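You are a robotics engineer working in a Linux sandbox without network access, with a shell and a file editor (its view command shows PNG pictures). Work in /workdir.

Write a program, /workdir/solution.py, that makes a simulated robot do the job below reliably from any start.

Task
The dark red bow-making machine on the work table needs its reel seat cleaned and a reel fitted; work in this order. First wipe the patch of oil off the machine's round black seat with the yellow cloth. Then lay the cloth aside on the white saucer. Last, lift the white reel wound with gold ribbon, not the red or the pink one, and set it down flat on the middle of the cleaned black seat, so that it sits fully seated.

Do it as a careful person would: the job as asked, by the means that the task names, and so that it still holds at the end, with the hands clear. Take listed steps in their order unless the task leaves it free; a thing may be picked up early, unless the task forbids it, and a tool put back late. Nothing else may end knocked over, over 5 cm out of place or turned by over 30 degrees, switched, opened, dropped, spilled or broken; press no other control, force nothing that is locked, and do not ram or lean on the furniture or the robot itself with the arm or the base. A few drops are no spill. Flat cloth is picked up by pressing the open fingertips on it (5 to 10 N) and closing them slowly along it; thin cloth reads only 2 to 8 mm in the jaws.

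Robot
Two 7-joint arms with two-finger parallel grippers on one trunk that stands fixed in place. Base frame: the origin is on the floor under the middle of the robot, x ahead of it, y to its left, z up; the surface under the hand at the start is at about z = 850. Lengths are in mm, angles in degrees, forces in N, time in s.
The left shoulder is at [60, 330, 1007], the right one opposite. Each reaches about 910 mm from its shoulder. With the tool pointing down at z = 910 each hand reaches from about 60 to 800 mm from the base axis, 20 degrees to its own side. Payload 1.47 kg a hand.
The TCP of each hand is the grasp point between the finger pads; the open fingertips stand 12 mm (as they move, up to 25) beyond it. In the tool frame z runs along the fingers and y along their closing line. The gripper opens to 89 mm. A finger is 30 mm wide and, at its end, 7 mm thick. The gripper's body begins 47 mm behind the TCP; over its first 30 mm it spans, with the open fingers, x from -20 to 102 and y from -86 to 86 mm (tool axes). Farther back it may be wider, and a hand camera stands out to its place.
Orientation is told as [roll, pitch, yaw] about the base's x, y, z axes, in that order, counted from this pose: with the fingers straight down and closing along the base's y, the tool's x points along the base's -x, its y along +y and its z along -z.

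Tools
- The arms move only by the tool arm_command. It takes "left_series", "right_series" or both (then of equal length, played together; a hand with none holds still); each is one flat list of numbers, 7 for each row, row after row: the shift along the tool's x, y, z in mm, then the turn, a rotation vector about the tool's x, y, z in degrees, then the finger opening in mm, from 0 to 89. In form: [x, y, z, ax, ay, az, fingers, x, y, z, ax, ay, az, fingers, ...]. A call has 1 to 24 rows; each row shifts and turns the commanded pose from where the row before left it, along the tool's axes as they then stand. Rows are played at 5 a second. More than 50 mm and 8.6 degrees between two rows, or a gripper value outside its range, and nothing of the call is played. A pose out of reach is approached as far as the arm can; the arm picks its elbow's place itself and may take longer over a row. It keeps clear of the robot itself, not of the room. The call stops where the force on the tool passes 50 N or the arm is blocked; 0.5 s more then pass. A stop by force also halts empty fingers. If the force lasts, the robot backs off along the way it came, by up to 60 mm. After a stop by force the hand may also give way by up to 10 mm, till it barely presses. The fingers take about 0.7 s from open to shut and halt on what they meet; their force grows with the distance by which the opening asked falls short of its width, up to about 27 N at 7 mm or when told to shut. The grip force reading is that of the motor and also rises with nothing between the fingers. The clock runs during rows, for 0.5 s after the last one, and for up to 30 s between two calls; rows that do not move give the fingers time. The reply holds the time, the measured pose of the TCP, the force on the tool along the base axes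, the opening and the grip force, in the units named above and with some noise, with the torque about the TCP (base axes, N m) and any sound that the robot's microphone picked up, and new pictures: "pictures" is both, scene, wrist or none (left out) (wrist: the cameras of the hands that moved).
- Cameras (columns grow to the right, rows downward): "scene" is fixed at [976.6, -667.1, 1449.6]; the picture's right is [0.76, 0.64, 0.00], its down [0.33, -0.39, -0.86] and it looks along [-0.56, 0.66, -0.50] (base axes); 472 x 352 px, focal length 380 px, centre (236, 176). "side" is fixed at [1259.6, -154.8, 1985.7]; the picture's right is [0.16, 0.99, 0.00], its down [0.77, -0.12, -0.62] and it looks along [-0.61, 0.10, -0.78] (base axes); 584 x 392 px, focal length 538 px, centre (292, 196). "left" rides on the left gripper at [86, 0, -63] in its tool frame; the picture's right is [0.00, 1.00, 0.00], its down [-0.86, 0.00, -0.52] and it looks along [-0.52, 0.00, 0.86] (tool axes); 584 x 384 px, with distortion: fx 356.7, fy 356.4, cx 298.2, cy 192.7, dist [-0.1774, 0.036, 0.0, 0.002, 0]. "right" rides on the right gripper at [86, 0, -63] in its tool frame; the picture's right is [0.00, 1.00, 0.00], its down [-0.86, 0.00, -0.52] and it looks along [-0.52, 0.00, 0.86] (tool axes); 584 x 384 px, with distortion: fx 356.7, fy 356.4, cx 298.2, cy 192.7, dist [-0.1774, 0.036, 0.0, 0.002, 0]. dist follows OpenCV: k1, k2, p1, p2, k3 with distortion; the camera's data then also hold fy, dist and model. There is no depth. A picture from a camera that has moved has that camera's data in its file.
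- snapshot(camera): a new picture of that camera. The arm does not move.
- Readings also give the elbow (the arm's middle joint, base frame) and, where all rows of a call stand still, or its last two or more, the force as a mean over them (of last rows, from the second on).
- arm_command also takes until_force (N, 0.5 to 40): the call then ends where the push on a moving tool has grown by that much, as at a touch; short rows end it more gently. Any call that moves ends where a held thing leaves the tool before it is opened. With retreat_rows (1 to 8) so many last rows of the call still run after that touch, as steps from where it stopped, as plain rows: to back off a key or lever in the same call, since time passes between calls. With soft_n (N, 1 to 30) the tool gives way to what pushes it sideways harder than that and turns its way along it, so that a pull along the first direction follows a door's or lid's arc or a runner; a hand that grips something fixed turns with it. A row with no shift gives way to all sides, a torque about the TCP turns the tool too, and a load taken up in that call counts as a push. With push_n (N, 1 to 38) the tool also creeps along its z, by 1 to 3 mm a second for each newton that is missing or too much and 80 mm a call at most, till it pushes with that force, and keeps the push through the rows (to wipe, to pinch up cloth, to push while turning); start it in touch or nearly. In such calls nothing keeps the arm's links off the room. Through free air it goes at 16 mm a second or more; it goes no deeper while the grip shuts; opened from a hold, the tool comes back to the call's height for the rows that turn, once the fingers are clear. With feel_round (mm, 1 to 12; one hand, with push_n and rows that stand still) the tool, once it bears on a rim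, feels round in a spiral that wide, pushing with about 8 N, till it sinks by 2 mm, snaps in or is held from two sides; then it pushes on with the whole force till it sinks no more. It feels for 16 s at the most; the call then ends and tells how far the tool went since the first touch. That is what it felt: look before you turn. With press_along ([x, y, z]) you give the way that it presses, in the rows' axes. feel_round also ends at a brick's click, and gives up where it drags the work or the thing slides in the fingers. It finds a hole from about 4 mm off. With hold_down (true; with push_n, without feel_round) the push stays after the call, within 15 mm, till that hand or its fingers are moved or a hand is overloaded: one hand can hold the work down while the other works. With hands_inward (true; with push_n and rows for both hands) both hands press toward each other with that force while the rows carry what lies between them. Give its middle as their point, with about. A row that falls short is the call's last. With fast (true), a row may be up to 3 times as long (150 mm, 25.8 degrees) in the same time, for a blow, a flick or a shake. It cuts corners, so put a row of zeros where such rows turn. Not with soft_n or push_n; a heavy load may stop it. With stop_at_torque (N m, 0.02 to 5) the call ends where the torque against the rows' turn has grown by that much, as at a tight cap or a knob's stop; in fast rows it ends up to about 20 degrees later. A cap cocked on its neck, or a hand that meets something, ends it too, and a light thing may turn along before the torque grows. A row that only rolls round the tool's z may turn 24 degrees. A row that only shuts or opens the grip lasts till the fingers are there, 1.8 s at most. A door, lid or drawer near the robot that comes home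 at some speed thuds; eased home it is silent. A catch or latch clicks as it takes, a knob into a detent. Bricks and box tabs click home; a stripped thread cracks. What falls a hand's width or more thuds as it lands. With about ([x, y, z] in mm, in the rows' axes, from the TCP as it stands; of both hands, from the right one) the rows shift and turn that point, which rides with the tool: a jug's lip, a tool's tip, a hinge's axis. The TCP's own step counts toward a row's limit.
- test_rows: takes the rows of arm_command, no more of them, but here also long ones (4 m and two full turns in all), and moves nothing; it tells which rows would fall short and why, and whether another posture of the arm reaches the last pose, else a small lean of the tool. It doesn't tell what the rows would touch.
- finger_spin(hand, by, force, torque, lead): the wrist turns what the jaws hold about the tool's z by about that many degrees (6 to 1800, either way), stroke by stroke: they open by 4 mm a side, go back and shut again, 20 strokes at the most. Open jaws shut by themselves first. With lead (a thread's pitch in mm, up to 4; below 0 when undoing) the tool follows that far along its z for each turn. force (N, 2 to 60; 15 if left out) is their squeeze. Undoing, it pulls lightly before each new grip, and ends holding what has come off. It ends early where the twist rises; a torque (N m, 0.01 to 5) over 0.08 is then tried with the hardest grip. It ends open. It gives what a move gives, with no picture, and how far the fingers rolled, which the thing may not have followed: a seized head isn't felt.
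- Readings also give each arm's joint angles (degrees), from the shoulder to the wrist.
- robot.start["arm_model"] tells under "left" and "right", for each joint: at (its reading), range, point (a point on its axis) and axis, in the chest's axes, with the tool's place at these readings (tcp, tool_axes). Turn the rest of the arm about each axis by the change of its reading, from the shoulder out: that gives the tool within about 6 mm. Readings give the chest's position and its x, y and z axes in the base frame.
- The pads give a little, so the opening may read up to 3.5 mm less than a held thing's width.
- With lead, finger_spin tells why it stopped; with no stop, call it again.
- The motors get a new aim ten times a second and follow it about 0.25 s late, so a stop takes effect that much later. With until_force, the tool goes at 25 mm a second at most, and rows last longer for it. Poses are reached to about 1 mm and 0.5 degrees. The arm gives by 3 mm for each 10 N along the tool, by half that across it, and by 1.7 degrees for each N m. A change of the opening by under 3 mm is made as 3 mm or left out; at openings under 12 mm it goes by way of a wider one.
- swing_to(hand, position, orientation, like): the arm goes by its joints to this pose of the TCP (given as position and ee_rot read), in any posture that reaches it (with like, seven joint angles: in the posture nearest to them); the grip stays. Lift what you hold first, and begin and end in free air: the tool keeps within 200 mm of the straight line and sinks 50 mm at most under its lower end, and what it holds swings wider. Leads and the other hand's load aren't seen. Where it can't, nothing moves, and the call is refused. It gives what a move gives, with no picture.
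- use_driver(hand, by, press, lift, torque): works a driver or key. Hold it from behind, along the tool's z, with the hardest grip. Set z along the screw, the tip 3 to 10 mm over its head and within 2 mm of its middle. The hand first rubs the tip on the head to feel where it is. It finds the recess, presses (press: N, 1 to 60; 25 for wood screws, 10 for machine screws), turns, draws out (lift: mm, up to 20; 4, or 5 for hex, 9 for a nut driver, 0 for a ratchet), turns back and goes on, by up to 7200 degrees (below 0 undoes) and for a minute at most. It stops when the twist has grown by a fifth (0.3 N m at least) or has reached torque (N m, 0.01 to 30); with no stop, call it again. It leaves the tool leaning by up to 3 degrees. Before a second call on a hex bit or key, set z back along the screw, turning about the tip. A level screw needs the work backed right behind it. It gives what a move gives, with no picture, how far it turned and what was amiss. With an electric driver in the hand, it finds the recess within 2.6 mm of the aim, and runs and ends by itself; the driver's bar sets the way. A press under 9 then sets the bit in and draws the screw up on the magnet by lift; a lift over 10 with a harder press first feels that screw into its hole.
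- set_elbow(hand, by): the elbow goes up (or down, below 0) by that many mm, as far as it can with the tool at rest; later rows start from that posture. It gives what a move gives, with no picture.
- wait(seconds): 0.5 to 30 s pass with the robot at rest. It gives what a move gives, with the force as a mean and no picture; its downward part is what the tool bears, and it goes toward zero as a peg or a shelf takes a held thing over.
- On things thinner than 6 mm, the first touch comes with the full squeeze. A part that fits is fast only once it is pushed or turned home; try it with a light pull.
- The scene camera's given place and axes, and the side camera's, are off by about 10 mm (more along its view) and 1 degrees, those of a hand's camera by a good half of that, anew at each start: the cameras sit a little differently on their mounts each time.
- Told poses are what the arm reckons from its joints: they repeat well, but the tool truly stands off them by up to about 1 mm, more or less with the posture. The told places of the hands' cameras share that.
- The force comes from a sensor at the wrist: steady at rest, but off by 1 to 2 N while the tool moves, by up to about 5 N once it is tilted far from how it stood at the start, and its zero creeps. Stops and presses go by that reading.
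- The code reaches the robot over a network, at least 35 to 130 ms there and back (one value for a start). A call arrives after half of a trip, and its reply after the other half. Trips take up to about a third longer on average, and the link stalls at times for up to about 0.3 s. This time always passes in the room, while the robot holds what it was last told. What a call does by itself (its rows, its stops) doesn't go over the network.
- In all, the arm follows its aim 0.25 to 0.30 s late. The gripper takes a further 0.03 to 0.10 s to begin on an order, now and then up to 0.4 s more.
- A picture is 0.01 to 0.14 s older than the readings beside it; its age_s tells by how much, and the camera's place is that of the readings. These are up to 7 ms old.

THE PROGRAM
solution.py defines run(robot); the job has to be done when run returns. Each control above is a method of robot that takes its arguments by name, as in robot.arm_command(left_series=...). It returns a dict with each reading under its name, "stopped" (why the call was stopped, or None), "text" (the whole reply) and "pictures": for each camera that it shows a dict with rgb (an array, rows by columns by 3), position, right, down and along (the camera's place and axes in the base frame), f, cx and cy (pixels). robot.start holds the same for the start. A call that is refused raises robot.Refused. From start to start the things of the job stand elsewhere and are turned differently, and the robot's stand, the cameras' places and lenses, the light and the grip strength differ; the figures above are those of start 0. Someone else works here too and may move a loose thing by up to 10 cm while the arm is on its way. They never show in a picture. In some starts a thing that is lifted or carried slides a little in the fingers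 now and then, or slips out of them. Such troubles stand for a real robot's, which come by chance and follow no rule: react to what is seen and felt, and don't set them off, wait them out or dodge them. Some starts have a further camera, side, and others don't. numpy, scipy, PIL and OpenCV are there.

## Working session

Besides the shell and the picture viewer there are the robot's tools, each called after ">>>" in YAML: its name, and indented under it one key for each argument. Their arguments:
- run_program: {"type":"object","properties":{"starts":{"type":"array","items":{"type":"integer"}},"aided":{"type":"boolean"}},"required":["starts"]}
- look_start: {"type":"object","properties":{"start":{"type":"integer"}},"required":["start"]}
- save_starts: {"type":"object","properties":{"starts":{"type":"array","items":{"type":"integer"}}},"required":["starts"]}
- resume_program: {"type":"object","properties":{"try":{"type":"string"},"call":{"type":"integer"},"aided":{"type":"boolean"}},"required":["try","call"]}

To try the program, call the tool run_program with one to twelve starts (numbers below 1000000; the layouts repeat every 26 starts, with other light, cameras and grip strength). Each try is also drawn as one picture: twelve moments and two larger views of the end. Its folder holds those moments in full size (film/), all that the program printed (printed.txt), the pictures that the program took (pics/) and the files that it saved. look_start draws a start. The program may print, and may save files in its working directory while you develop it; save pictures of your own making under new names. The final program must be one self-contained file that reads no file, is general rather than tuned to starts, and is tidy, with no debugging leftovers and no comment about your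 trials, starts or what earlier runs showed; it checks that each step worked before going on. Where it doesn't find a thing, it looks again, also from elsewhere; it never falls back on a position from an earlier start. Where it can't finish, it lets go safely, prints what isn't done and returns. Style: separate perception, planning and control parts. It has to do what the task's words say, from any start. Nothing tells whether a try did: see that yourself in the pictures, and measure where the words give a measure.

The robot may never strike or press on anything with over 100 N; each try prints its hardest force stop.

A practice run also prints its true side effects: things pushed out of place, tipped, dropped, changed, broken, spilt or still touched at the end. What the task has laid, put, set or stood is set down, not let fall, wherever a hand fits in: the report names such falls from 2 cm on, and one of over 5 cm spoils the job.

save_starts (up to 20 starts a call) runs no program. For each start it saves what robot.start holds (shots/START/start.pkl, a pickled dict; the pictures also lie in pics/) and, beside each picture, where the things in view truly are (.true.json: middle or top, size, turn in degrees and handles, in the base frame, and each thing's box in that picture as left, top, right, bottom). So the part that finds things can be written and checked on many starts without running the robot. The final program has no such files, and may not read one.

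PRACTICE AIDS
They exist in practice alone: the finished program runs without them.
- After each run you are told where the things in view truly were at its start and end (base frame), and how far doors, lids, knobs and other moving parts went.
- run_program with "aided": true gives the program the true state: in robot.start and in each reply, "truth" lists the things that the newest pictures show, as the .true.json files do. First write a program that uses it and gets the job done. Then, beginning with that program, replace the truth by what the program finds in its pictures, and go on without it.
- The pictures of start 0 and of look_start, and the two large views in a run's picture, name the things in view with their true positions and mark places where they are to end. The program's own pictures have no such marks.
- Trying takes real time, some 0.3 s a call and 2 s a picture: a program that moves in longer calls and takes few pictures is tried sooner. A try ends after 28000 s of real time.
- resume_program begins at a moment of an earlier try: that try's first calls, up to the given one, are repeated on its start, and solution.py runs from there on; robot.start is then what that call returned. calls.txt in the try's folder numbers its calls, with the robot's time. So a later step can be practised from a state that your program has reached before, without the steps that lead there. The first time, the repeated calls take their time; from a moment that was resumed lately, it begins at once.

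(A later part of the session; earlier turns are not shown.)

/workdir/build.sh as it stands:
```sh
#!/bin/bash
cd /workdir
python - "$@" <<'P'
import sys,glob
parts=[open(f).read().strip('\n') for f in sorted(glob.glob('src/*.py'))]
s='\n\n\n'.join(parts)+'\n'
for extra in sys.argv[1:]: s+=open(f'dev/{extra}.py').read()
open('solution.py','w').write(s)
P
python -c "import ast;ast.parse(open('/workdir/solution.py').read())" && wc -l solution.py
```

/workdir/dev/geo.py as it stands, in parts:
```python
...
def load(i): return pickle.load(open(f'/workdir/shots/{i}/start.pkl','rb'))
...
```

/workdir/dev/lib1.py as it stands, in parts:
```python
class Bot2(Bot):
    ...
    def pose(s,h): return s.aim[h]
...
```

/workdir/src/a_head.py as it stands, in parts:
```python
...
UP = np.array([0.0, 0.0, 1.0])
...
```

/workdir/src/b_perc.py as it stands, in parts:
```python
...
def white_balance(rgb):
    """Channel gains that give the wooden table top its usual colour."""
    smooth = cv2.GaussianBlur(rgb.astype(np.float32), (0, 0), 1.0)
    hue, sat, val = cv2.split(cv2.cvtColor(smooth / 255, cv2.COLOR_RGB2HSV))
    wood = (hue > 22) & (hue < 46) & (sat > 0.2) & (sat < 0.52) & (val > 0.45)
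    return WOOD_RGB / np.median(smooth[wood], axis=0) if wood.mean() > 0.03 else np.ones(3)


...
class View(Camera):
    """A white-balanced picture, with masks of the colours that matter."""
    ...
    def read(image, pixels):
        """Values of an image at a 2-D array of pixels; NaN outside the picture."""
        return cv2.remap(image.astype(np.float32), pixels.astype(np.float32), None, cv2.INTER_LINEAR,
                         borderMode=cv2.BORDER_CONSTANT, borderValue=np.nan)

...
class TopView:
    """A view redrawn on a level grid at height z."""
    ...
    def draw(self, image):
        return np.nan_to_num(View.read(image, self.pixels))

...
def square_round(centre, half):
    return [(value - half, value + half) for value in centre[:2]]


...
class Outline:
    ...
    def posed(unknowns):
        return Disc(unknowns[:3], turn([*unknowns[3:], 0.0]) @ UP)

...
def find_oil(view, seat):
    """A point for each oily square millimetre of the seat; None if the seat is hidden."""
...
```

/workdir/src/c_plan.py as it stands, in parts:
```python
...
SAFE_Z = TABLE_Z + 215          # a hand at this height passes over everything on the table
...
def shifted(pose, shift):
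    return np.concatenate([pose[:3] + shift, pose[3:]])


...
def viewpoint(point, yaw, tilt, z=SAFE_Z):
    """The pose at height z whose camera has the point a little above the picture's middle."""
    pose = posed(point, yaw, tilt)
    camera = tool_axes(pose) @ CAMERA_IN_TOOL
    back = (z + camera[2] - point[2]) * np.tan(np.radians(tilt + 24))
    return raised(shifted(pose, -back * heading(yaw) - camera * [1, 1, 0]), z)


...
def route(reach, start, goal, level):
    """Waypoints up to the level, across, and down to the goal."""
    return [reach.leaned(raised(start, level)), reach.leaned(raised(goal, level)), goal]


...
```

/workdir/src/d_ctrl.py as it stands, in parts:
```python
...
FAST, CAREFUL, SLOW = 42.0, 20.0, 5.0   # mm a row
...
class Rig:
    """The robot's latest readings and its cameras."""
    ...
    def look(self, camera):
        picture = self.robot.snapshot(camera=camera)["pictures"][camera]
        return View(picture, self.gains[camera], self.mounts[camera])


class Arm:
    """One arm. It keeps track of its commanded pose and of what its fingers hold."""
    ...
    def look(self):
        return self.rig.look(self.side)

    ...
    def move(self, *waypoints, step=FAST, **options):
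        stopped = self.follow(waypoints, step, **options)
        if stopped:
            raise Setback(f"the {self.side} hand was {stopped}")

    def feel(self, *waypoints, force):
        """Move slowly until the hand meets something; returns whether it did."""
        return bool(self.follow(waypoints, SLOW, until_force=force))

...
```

```bash
cd /workdir && cut -c1-190 runs/008_start4/log.txt
```

```text
      truth polishing cloth [ 443. -312.  851.] 
      truth saucer [599. -95. 860.] 0
      truth ribbon reel [789. 250. 886.] 0
      truth tissue paper [480. -80. 850.] 
1 wipe_seat/survey/search/guesses SNAP scene
2 wipe_seat/survey/search/guesses SNAP side
3 3s wipe_seat/survey/search/look_from/withdraw/move R [370 -440 1150] [0 -0 -45] F[0 0 0] g89.0 q7 -132 
4 5s wipe_seat/survey/search/look_from/move L [470 175 1065] [-0 0 3] F[0 0 0] g89.0 q7 -154 
5 wipe_seat/survey/search/look_from SNAP left
6 7s wipe_seat/survey/search/look_from/move L [430 198 1065] [-0 0 4] F[-0 -0 0] g89.0 q7 -151 
7 wipe_seat/survey/search/look_from SNAP left
      fit_seat -> [462.9 202.  856.2]
      housing_direction -> 90.2
8 9s wipe_seat/survey/look_from/move L [436 192 1065] [0 0 20] F[-0 -0 0] g89.0 q7 -135 
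9 wipe_seat/survey/look_from SNAP left
10 14s wipe_seat/survey/look_from/move L [426 216 1065] [0 20 160] F[0 0 0] g89.0 q7 -6 
11 wipe_seat/survey/look_from SNAP left
12 18s wipe_seat/survey/look_from/move L [463 225 1065] [-0 15 90] F[0 0 0] g89.0 q7 -82 
13 wipe_seat/survey/look_from SNAP left
14 21s wipe_seat/survey/look_from/move L [463 156 979] [0 -25 90] F[0 0 -0] g89.0 q7 -50 
15 wipe_seat/survey/look_from SNAP left
      fit_seat -> [463.7 202.9 856.4]
      fit_seat -> [461.6 208.2 857.1]
      fit_seat -> [462.6 204.9 856.7]
      fit_seat -> [462.4 213.  859.9]
      calibrate -> [  2.4   2.9 -11.2  -0.1   0.2   0.1] [459.2 205.1 869.4]
      housing_direction -> 90.0
16 24s wipe_seat/inspect_seat/look_from/move L [459 154 984] [0 -25 90] F[0 0 0] g89.0 q7 -50 
17 wipe_seat/inspect_seat/look_from SNAP left
18 26s wipe_seat/inspect_seat/move L [459 208 994] [0 0 90] F[0 0 0] g89.0 q7 -71 
19 wipe_seat/inspect_seat SNAP left
      fit_seat -> [459.3 205.4 869.1]
      find_oil -> 876
      find_oil -> 919
20 27s wipe_seat/take_cloth/fingers R [369 -440 1150] [0 0 -45] F[0 0 0] g89.0 q7 -131 
21 wipe_seat/take_cloth/search/guesses SNAP scene
22 wipe_seat/take_cloth/search/guesses SNAP side
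      find_cloth -> [ 456. -321.  850.] 1.00 180
      find_cloth -> [ 426. -321.  850.] 1.03 90
23 30s wipe_seat/take_cloth/search/look_from/withdraw/move L [369 440 1149] [0 0 90] F[0 0 0] g89.0 q7 -94 
24 32s wipe_seat/take_cloth/search/look_from/move R [390 -307 1065] [0 0 -20] F[0 -0 -0] g89.0 q7 -137 
25 wipe_seat/take_cloth/search/look_from SNAP right
      find_cloth -> [ 444. -318.  850.] 1.11 0
      find_cloth -> [ 444. -318.  850.] 1.11 0
26 37s wipe_seat/take_cloth/move R [431 -315 1066] [0 0 152] F[0 0 -0] g89.0 q7 32 
27 41s wipe_seat/take_cloth/move R [444 -318 930] [-0 0 90] F[0 0 0] g89.0 q7 92 
28 wipe_seat/take_cloth SNAP right
29 44s wipe_seat/take_cloth/feel R [444 -317 864] [0 0 90] F[-0 -0 1] g89.0 q7 92 stopped in row 15 (right hand): the force on the tool changed by as much as
30 wipe_seat/take_cloth SNAP right
31 52s wipe_seat/take_cloth/fingers R [445 -317 876] [-0 -0 90] F[-1 -0 6] g2.6 q7 91 
32 54s wipe_seat/take_cloth/move R [444 -318 990] [0 -0 90] F[0 0 -0] g2.6 q7 91 
33 wipe_seat/take_cloth SNAP right
      truth polishing cloth [ 441. -316.  949.] 
34 60s wipe_seat/rub_seat/move R [461 135 996] [-0 0 90] F[0 0 -0] g2.6 q7 147 
35 62s wipe_seat/rub_seat/move R [462 155 944] [-0 0 90] F[0 0 0] g2.6 q7 148 
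36 64s wipe_seat/rub_seat/move R [440 196 925] [0 -0 90] F[0 0 0] g2.6 q7 152 
37 66s wipe_seat/rub_seat/feel R [441 196 897] [0 -0 90] F[1 0 2] g2.6 q7 152 stopped in row 8 (right hand): the force on the tool changed by as much as 
38 71s wipe_seat/rub_seat/move R [448 217 897] [0 -0 90] F[-2 -1 8] g2.6 q7 152 
39 77s wipe_seat/rub_seat/move R [443 197 897] [-0 -1 90] F[3 0 8] g2.6 q7 151 
40 79s wipe_seat/rub_seat/move R [457 155 938] [0 0 90] F[0 0 -0] g2.6 q7 147 
41 84s wipe_seat/withdraw/move R [446 -260 995] [0 0 90] F[0 0 0] g2.6 q7 100 
42 86s wipe_seat/withdraw/move R [444 -318 995] [0 0 90] F[0 0 -0] g2.6 q7 93 
43 89s wipe_seat/inspect_seat/look_from/move L [459 153 984] [0 -25 90] F[0 -0 -0] g89.0 q7 -49 
44 wipe_seat/inspect_seat/look_from SNAP left
      truth polishing cloth [ 440. -319.  954.] 
45 91s wipe_seat/inspect_seat/move L [459 208 994] [-0 0 90] F[0 0 0] g89.0 q7 -72 
46 wipe_seat/inspect_seat SNAP left
      fit_seat -> [459.1 205.3 869. ]
      find_oil -> 0
      find_oil -> 0
47 lay_cloth/search/guesses SNAP scene
48 lay_cloth/search/guesses SNAP side
49 96s lay_cloth/search/look_from/move L [552 -93 1065] [0 -10 -16] F[0 0 0] g89.0 q7 -152 
50 lay_cloth/search/look_from SNAP left
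      fit_saucer -> [597.7 -94.8 868.9]
51 100s lay_cloth/withdraw/move L [369 441 1149] [-0 0 45] F[0 0 0] g89.0 q7 -145 
52 105s lay_cloth/move R [598 -96 943] [0 0 90] F[0 0 -0] g2.6 q7 115 
53 lay_cloth SNAP right
      truth polishing cloth [593. -96. 903.] 
      fit_saucer -> [604.6 -97.9 879.2]
54 108s lay_cloth/feel R [598 -96 884] [0 0 90] F[1 0 1] g2.6 q7 115 stopped in row 14 (right hand): the force on the tool changed by as much as
55 110s lay_cloth/move R [599 -96 888] [0 0 90] F[0 0 0] g2.6 q7 115 
56 112s lay_cloth/release/fingers R [599 -96 888] [0 0 90] F[0 -0 -0] g40.0 q7 115 
57 113s lay_cloth/move R [597 -95 944] [0 0 90] F[0 -0 -0] g40.0 q7 115 
58 115s lay_cloth/fingers R [597 -95 943] [0 0 90] F[0 -0 -0] g89.0 q7 115 
59 116s lay_cloth/look_from/move R [598 -124 1065] [0 0 90] F[0 0 0] g89.0 q7 112 
60 lay_cloth/look_from SNAP right
      truth polishing cloth [605. -93. 869.] 
      fit_saucer -> [603.7 -97.5 879.2]
      find_cloth -> [ 609.  -102.   879.2] 0.40 90
61 seat_reel/search/guesses SNAP scene
62 seat_reel/search/guesses SNAP side
63 121s seat_reel/search/look_from/withdraw/move R [368 -440 1150] [0 -0 90] F[0 0 0] g89.0 q7 78 
64 124s seat_reel/search/look_from/move L [704 211 1066] [-0 -20 15] F[0 0 0] g89.0 q7 -150 
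65 seat_reel/search/look_from SNAP left
      fit_reel -> [788.9 249.6 897.8] tilt 0.8
      reel_grasp_angles -> [ 7.7 15. ]
66 126s seat_reel/take_reel/fingers L [704 211 1066] [-0 -20 15] F[0 0 0] g83.8 q7 -150 
67 128s seat_reel/take_reel/move L [757 245 1005] [-0 -14 8] F[0 0 0] g83.8 q7 -164 
68 seat_reel/take_reel SNAP left
      fit_reel -> [789.4 249.8 898.3] tilt 0.6
69 131s seat_reel/take_reel/feel L [769 248 962] [-0 -14 8] F[0 0 0] g83.8 q7 -164 
70 seat_reel/take_reel SNAP left
      fit_reel -> [789.8 249.8 898.6] tilt 0.4
71 134s seat_reel/take_reel/feel L [777 248 933] [0 -15 8] F[0 0 0] g83.8 q7 -164 
72 seat_reel/take_reel SNAP left
      fit_reel -> [789.8 250.4 898.7] tilt 0.3
73 136s seat_reel/take_reel/feel L [785 251 899] [-0 -15 8] F[0 0 0] g83.8 q7 -165 
74 138s seat_reel/take_reel/fingers L [785 250 899] [-0 -15 8] F[0 0 0] g67.2 q7 -165 
75 140s seat_reel/set_reel/move L [786 250 918] [-0 -15 8] F[0 0 -0] g67.2 q7 -165 
76 145s seat_reel/set_reel/feel L [726 193 918] [-3 -17 57] F[0 0 -1] g67.2 q7 -108 
77 149s seat_reel/set_reel/feel L [662 195 917] [-3 -16 65] F[0 -0 -0] g54.7 q7 -96 stopped in row 13 (left hand): the held thing left the tool; the commanded 
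78 151s seat_reel/set_reel/move L [649 177 994] [-3 -16 65] F[0 0 0] g54.7 q7 -96 
79 154s seat_reel/search/look_from/move L [566 179 1065] [0 -20 10] F[0 0 0] g54.7 q7 -144 
80 seat_reel/search/look_from SNAP left
      truth ribbon reel [677. 198. 872.] 14
      fit_reel -> [673.2 197.8 883.9] tilt 13.9
      reel_grasp_angles -> [ 1.8 15. ]
81 156s seat_reel/take_reel/fingers L [566 179 1065] [0 -20 10] F[0 0 1] g83.8 q7 -144 
82 158s seat_reel/take_reel/move L [616 197 979] [-1 -29 2] F[0 0 0] g83.8 q7 -152 
83 seat_reel/take_reel SNAP left
      fit_reel -> [673.9 197.8 884.6] tilt 13.7
84 161s seat_reel/take_reel/feel L [639 197 941] [-0 -28 2] F[0 0 1] g83.8 q7 -154 
85 seat_reel/take_reel SNAP left
      fit_reel -> [673.9 197.6 885. ] tilt 13.5
86 164s seat_reel/take_reel/feel L [653 197 915] [-1 -28 2] F[-0 0 1] g83.8 q7 -158 
87 seat_reel/take_reel SNAP left
      fit_reel -> [674.3 197.8 884.9] tilt 14.0
88 167s seat_reel/take_reel/feel L [671 198 884] [-1 -29 2] F[-0 0 1] g83.8 q7 -160 
89 169s seat_reel/take_reel/fingers L [670 198 884] [-1 -29 2] F[-0 0 1] g67.8 q7 -160 
90 172s seat_reel/set_reel/move L [670 198 917] [-1 -29 2] F[0 0 0] g67.5 q7 -159 
91 177s seat_reel/set_reel/feel L [552 199 917] [-0 -21 51] F[0 0 -1] g67.5 q7 -93 
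92 182s seat_reel/set_reel/feel L [459 201 917] [0 -15 90] F[0 0 -1] g67.5 q7 -57 
93 seat_reel/set_reel/held_reel SNAP left
      truth ribbon reel [459. 203. 903.] 1
      fit_reel -> [458.  205.4 917.1] tilt 1.0
94 184s seat_reel/set_reel/feel L [459 201 898] [-0 -15 90] F[0 0 1] g67.5 q7 -56 stopped in row 7 (left hand): the force on the tool changed by as much as w
95 186s seat_reel/set_reel/release/fingers L [459 201 898] [-0 -15 90] F[0 0 0] g89.0 q7 -56 
96 187s seat_reel/set_reel/move L [458 180 976] [-0 -15 90] F[0 0 0] g89.0 q7 -56 
97 seat_reel SNAP left
      truth ribbon reel [460. 203. 884.] 0
      fit_reel -> [458.5 204.6 897.8] tilt 0.3
98 190s finish/withdraw/move L [369 440 1150] [0 -0 90] F[0 0 0] g89.0 q7 -81 
```

View /workdir/runs/008_start4/film.png

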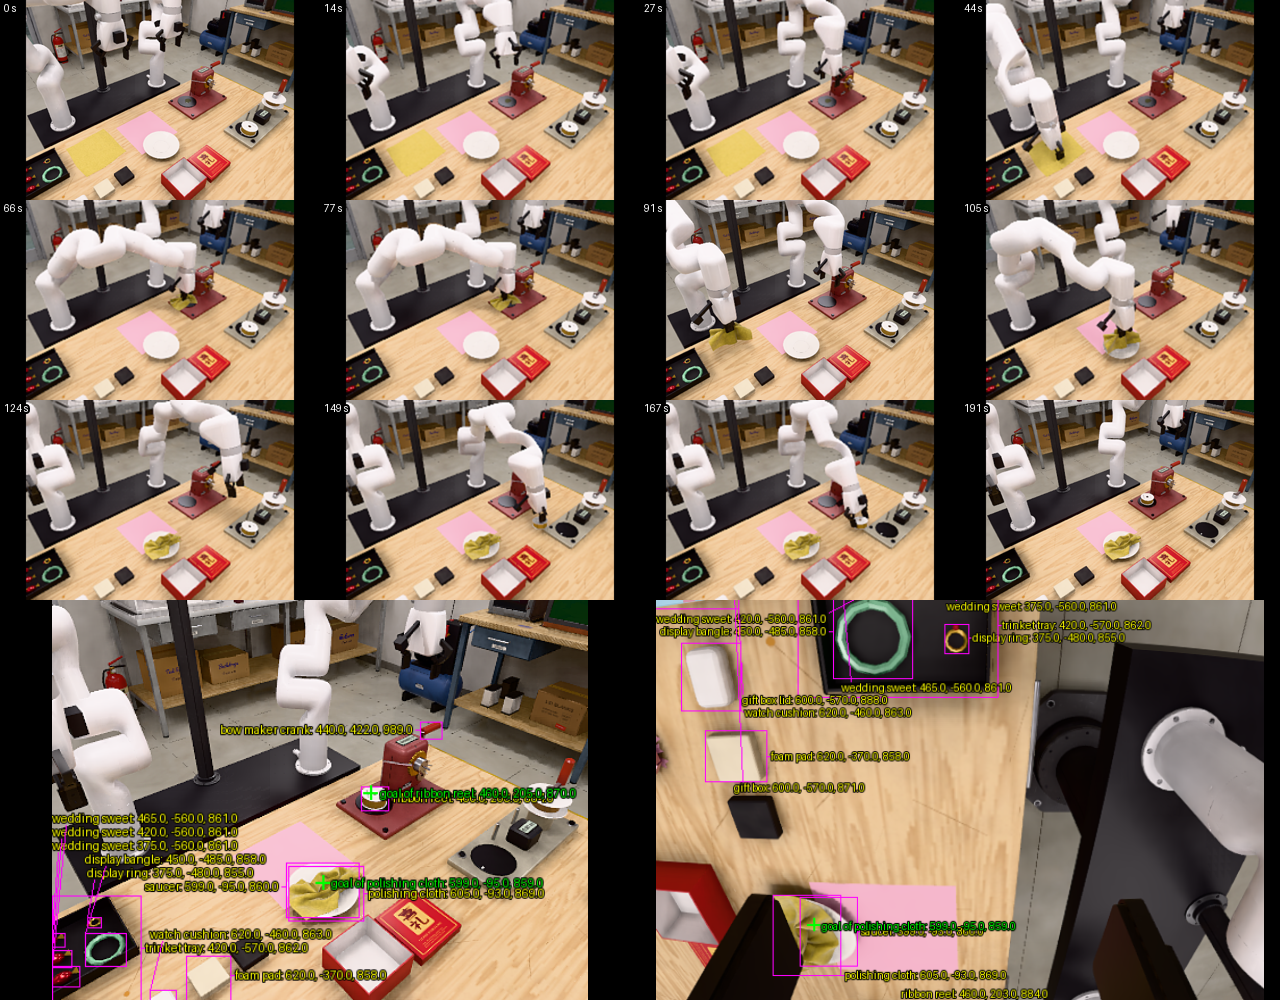

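```bash
cd /workdir && cat > dev/x_oil.py <<'E'


def run(robot):
    rig = Rig.__new__(Rig); rig.robot, rig.readings = robot, robot.start
    rig.gains = {'left': np.ones(3)}; rig.mounts = {'left': np.array([2.4, 2.9, -11.2, -0.1, 0.2, 0.1])}
    L, R = Arm(rig, 'left'), Arm(rig, 'right'); R.opening = 0.0
    seat = np.array([460, 205, 870.]); park = L.pose.copy()
    for way in ([(-38, -25), (-38, 0), (-34, 5)], [(-25, -28), (25, -28), (-25, -28)], [(-25, -18), (25, -18), (-25, -18)], [(-25, -6), (25, -6), (-25, -6)]):
        P = lambda x, y, z: posed(seat + [x, y, z], -270)
        R.move(P(*way[0], 60), step=CAREFUL)
        R.feel(P(*way[0], 15), force=4); z = R.pose[2] - 870
        R.move(*[P(x, y, z) for x, y in way], step=9.0, push_n=8.0)
        R.move(shifted(R.pose, 25 * UP), P(0, -50, 75), P(0, -50, 125), P(-10, -480, 125))
        L.move(*route(L.reach, L.pose, viewpoint(seat, 90, 25.0, 985), SAFE_Z)); L.look()
        L.move(viewpoint(seat, 90, 0.0, 995)); L.look()
        L.move(*route(L.reach, L.pose, park, SAFE_Z))
        R.move(P(0, -50, 125), P(0, -50, 75))
E
./build.sh x_oil
```

```text
1114 solution.py
```

>>> resume_program:
  try: "008_start4"
  call: 35

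```text
start 4: the program ran to its end; ended at 156 s after 40 calls; force stops 0; side effects: polishing cloth is still touched; picture: runs/009_start4/film.png
truly, at the start (base frame, mm): polishing cloth middle [443.0, -312.0, 851.0], its own corners [[347.0, -227.0, 852.0], [356.0, -403.0, 851.0], [534.0, -395.0, 851.0], [524.0, -218.0, 851.0]], 100% lying open; saucer middle [599.0, -95.0, 860.0], turned 117.0 degrees; ribbon reel middle [789.0, 250.0, 886.0], turned -7.0 degrees; bow maker reel seat top [460.0, 205.0, 870.0], turned 90.0 degrees; bow maker crank middle [440.0, 422.0, 989.0], turned to -0.0 degrees (shut 0.0, open 360.0); tissue paper middle [480.0, -80.0, 850.0], its own corners [[380.0, 20.0, 850.0], [380.0, -180.0, 851.0], [580.0, -180.0, 850.0], [580.0, 20.0, 851.0]], 100% lying open; foam pad middle [620.0, -290.0, 858.0]; packing island bows drawer middle [448.0, 250.0, 723.0], slid to 0.0 (shut 0.0, open 320.0)
truly, at the end (base frame, mm): polishing cloth middle [454.0, 154.0, 905.0], its own corners [[401.0, 193.0, 869.0], [421.0, 115.0, 863.0], [471.0, 80.0, 872.0], [510.0, 177.0, 864.0]], 26% lying open; saucer middle [599.0, -95.0, 860.0], turned 117.0 degrees; ribbon reel middle [789.0, 250.0, 886.0], turned -7.0 degrees; bow maker reel seat top [460.0, 205.0, 870.0], turned 90.0 degrees; bow maker crank middle [440.0, 422.0, 989.0], turned to -0.0 degrees (shut 0.0, open 360.0); tissue paper middle [480.0, -80.0, 850.0], its own corners [[380.0, 20.0, 850.0], [380.0, -180.0, 851.0], [580.0, -180.0, 850.0], [580.0, 20.0, 851.0]], 100% lying open; ribbon winder reel table middle [780.0, 255.0, 870.0], turned to 0.0 degrees (shut 0.0, open 360.0); gift box lid middle [780.0, -10.0, 860.0], turned 90.0 degrees; ribbon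 winder crank middle [780.0, 468.0, 949.0], turned to 0.0 degrees (shut 0.0, open 360.0)
truly, parts that move: bow maker crank turns from 0 (shut) to 360 (open) degrees: -0 at the start, -0 to -0 on the way, -0 at the end; packing island bows drawer slides from 0 (shut) to 320 (open) mm: 0 at the start, 0 to 0 on the way, 0 at the end; ribbon winder reel table turns from 0 (shut) to 360 (open) degrees: 0 at the start, 0 to 0 on the way, 0 at the end; packing island cords drawer slides from 0 (shut) to 320 (open) mm: 0 at the start, 0 to 0 on the way, 0 at the end; ribbon winder crank turns from 0 (shut) to 360 (open) degrees: 0 at the start, 0 to 0 on the way, 0 at the end
```

```bash
cd /workdir && ls runs/009_start4/pics | grep left.png | tr '\n' ' '; cat > dev/pl.py <<'E'
import json,cv2,numpy as np,glob
exec(''.join(open(f).read()+'\n' for f in sorted(glob.glob('/workdir/src/*.py'))))
np.set_printoptions(suppress=True,precision=1,linewidth=150)
def pic(f):
    f=f[:-4] if f.endswith('.png') else f
    d=json.load(open(f+'.json')); d['rgb']=cv2.imread(f+'.png')[...,::-1].copy(); return d
E
cat runs/009_start4/pics/$(ls runs/009_start4/pics | grep left.json | tail -1) | head -c 600
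```

```text
053_left.png 056_left.png 067_left.png 069_left.png 080_left.png 082_left.png 093_left.png 095_left.png {"position": [456.5, 121.3, 1056.0], "right": [-0.9999, 0.0088, -0.0076], "down": [0.0034, 0.8508, 0.5256], "along": [0.011, 0.5255, -0.8508], "f": 356.7, "cx": 298.2, "cy": 192.7, "fy": 356.4, "dist": [-0.1774, 0.036, 0.0, 0.002, 0], "model": "radial", "age_s": 0.038}
```

```bash
cd /workdir && cat > dev/t_oil.py <<'E'
exec(open('/workdir/dev/pl.py').read())
g=white_balance(pic('runs/008_start4/pics/000_left')['rgb']); m=np.array([2.4, 2.9, -11.2, -0.1, 0.2, 0.1]); seat=np.array([459.2,205.1,869.4])
fs=['runs/008_start4/pics/017_left.png','runs/008_start4/pics/019_left.png']+sorted(glob.glob('runs/009_start4/pics/0[5-9]*_left.png'))+['runs/008_start4/pics/044_left.png','runs/008_start4/pics/046_left.png']
a=[];b=[]
for f in fs:
    p=pic(f); v=View(p,g,m); o=find_oil(v,seat); print(f[-12:],len(o),end='; ')
    top=TopView(v,seat[2],square_round(seat,55),0.45)
    im=np.dstack([top.draw(p['rgb'][...,k]) for k in (2,1,0)]); im=(255*(im/255)**0.6).astype(np.uint8)
    y=cv2.GaussianBlur(top.draw(v.yellowness),(0,0),2.6); y=cv2.applyColorMap(np.clip((y+10)*7,0,255).astype(np.uint8),cv2.COLORMAP_JET)
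    a.append(im);b.append(y)
cv2.imwrite('v/oil.png',np.vstack([np.hstack(a[0::2]),np.hstack(b[0::2]),np.hstack(a[1::2]),np.hstack(b[1::2])]))
E
python dev/t_oil.py
```

```text
Traceback (most recent call last):
  File "/workdir/dev/t_oil.py", line 6, in <module>
    p=pic(f); v=View(p,g,m); o=find_oil(v,seat); print(f[-12:],len(o),end='; ')
  File "<string>", line 6, in pic
FileNotFoundError: [Errno 2] No such file or directory: 'runs/008_start4/pics/017_left.json'
```

View /workdir/v/oil.png

```text
The path /workdir/v/oil.png does not exist. Please provide a valid path.
```

```bash
cd /workdir && ls runs/008_start4/pics | grep png | tr '\n' ' '; sed -n 15,30p runs/008_start4/calls.txt | tr '\n' ';'; head -3 runs/009_start4/calls.txt
```

```text
000_left.png 000_right.png 000_scene.png 000_side.png 001_scene.png 002_side.png 006_left.png 008_left.png 010_left.png 013_left.png 015_left.png 018_left.png 020_left.png 022_left.png 025_scene.png 026_side.png 029_right.png 033_right.png 036_right.png 040_right.png 056_left.png 059_left.png 060_scene.png 061_side.png 063_left.png 068_right.png 076_right.png 077_scene.png 078_side.png 082_left.png 085_left.png 088_left.png 090_left.png 100_left.png 104_left.png 106_left.png 108_left.png 116_left.png 121_left.png 15 21.0 s snapshot;16 23.5 s arm_command;17 23.6 s snapshot;18 25.5 s arm_command;19 25.6 s snapshot;20 26.7 s arm_command;21 26.8 s snapshot;22 26.9 s snapshot;23 29.8 s arm_command;24 31.6 s arm_command;25 31.7 s snapshot;26 37.2 s arm_command;27 40.6 s arm_command;28 40.7 s snapshot;29 44.5 s arm_command;30 44.6 s snapshot;1 0.2 s snapshot
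2 0.3 s snapshot
3 3.3 s arm_command
```

```bash
cd /workdir && sed -i 's/017_left/020_left/; s/019_left/022_left/; s/044_left/056_left/; s/046_left/059_left/' dev/t_oil.py && python dev/t_oil.py
```

```text
020_left.png 872; 022_left.png 917; 053_left.png 421; 056_left.png 894; 067_left.png 43; 069_left.png 69; 080_left.png 0; 082_left.png 0; 093_left.png 0; 095_left.png 0; 056_left.png 0; 059_left.png 0; 
```

View /workdir/v/oil.png

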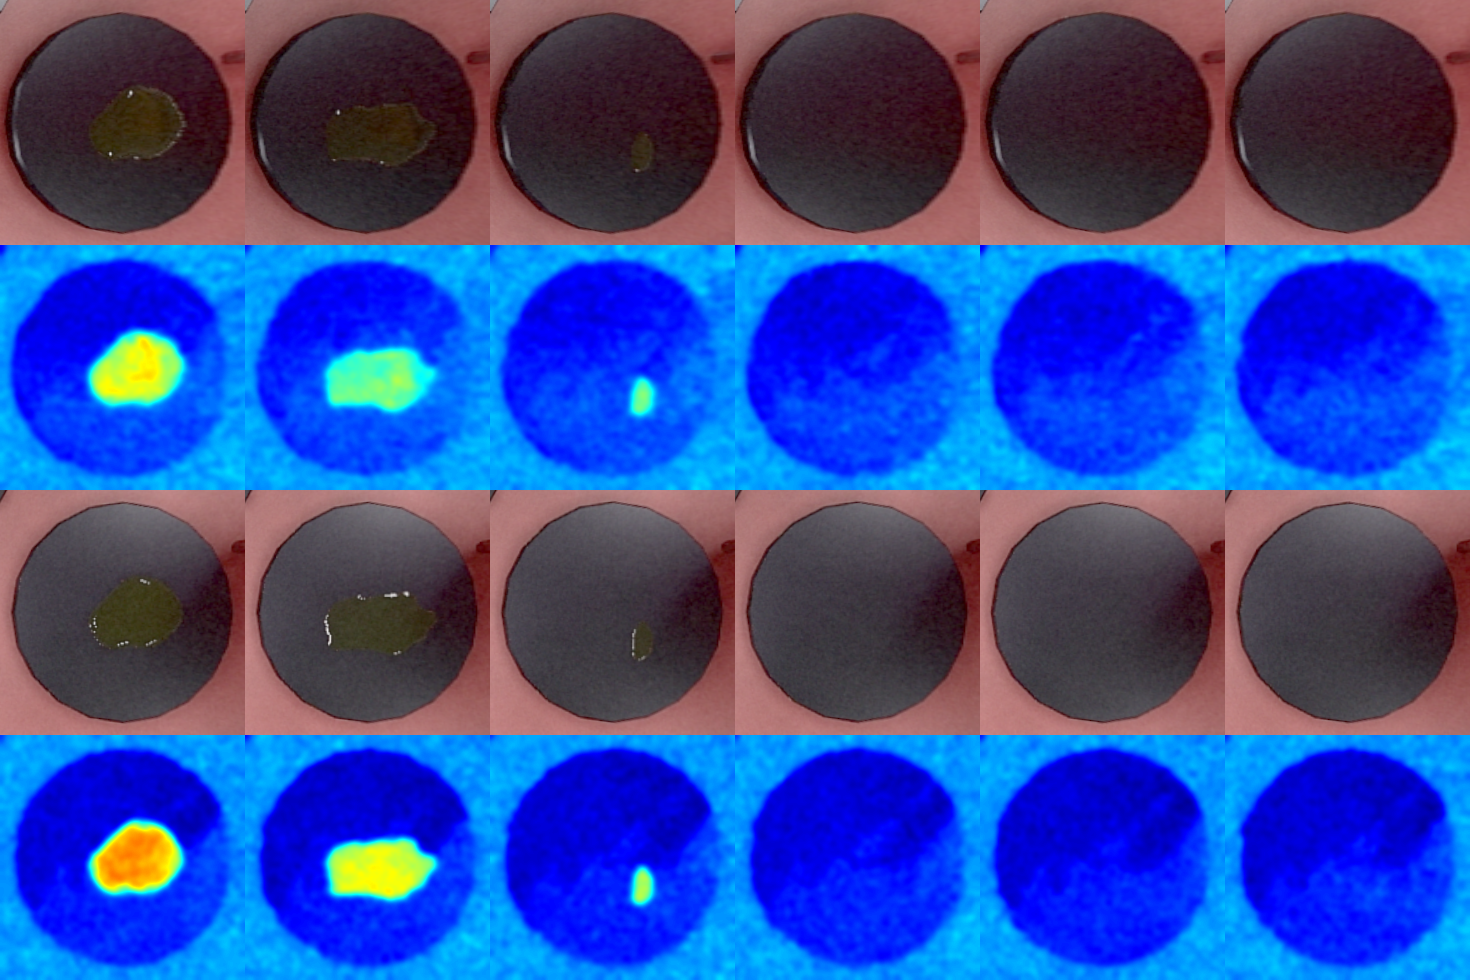

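```bash
cd /workdir && ./build.sh wrap
```

```text
1140 solution.py
```

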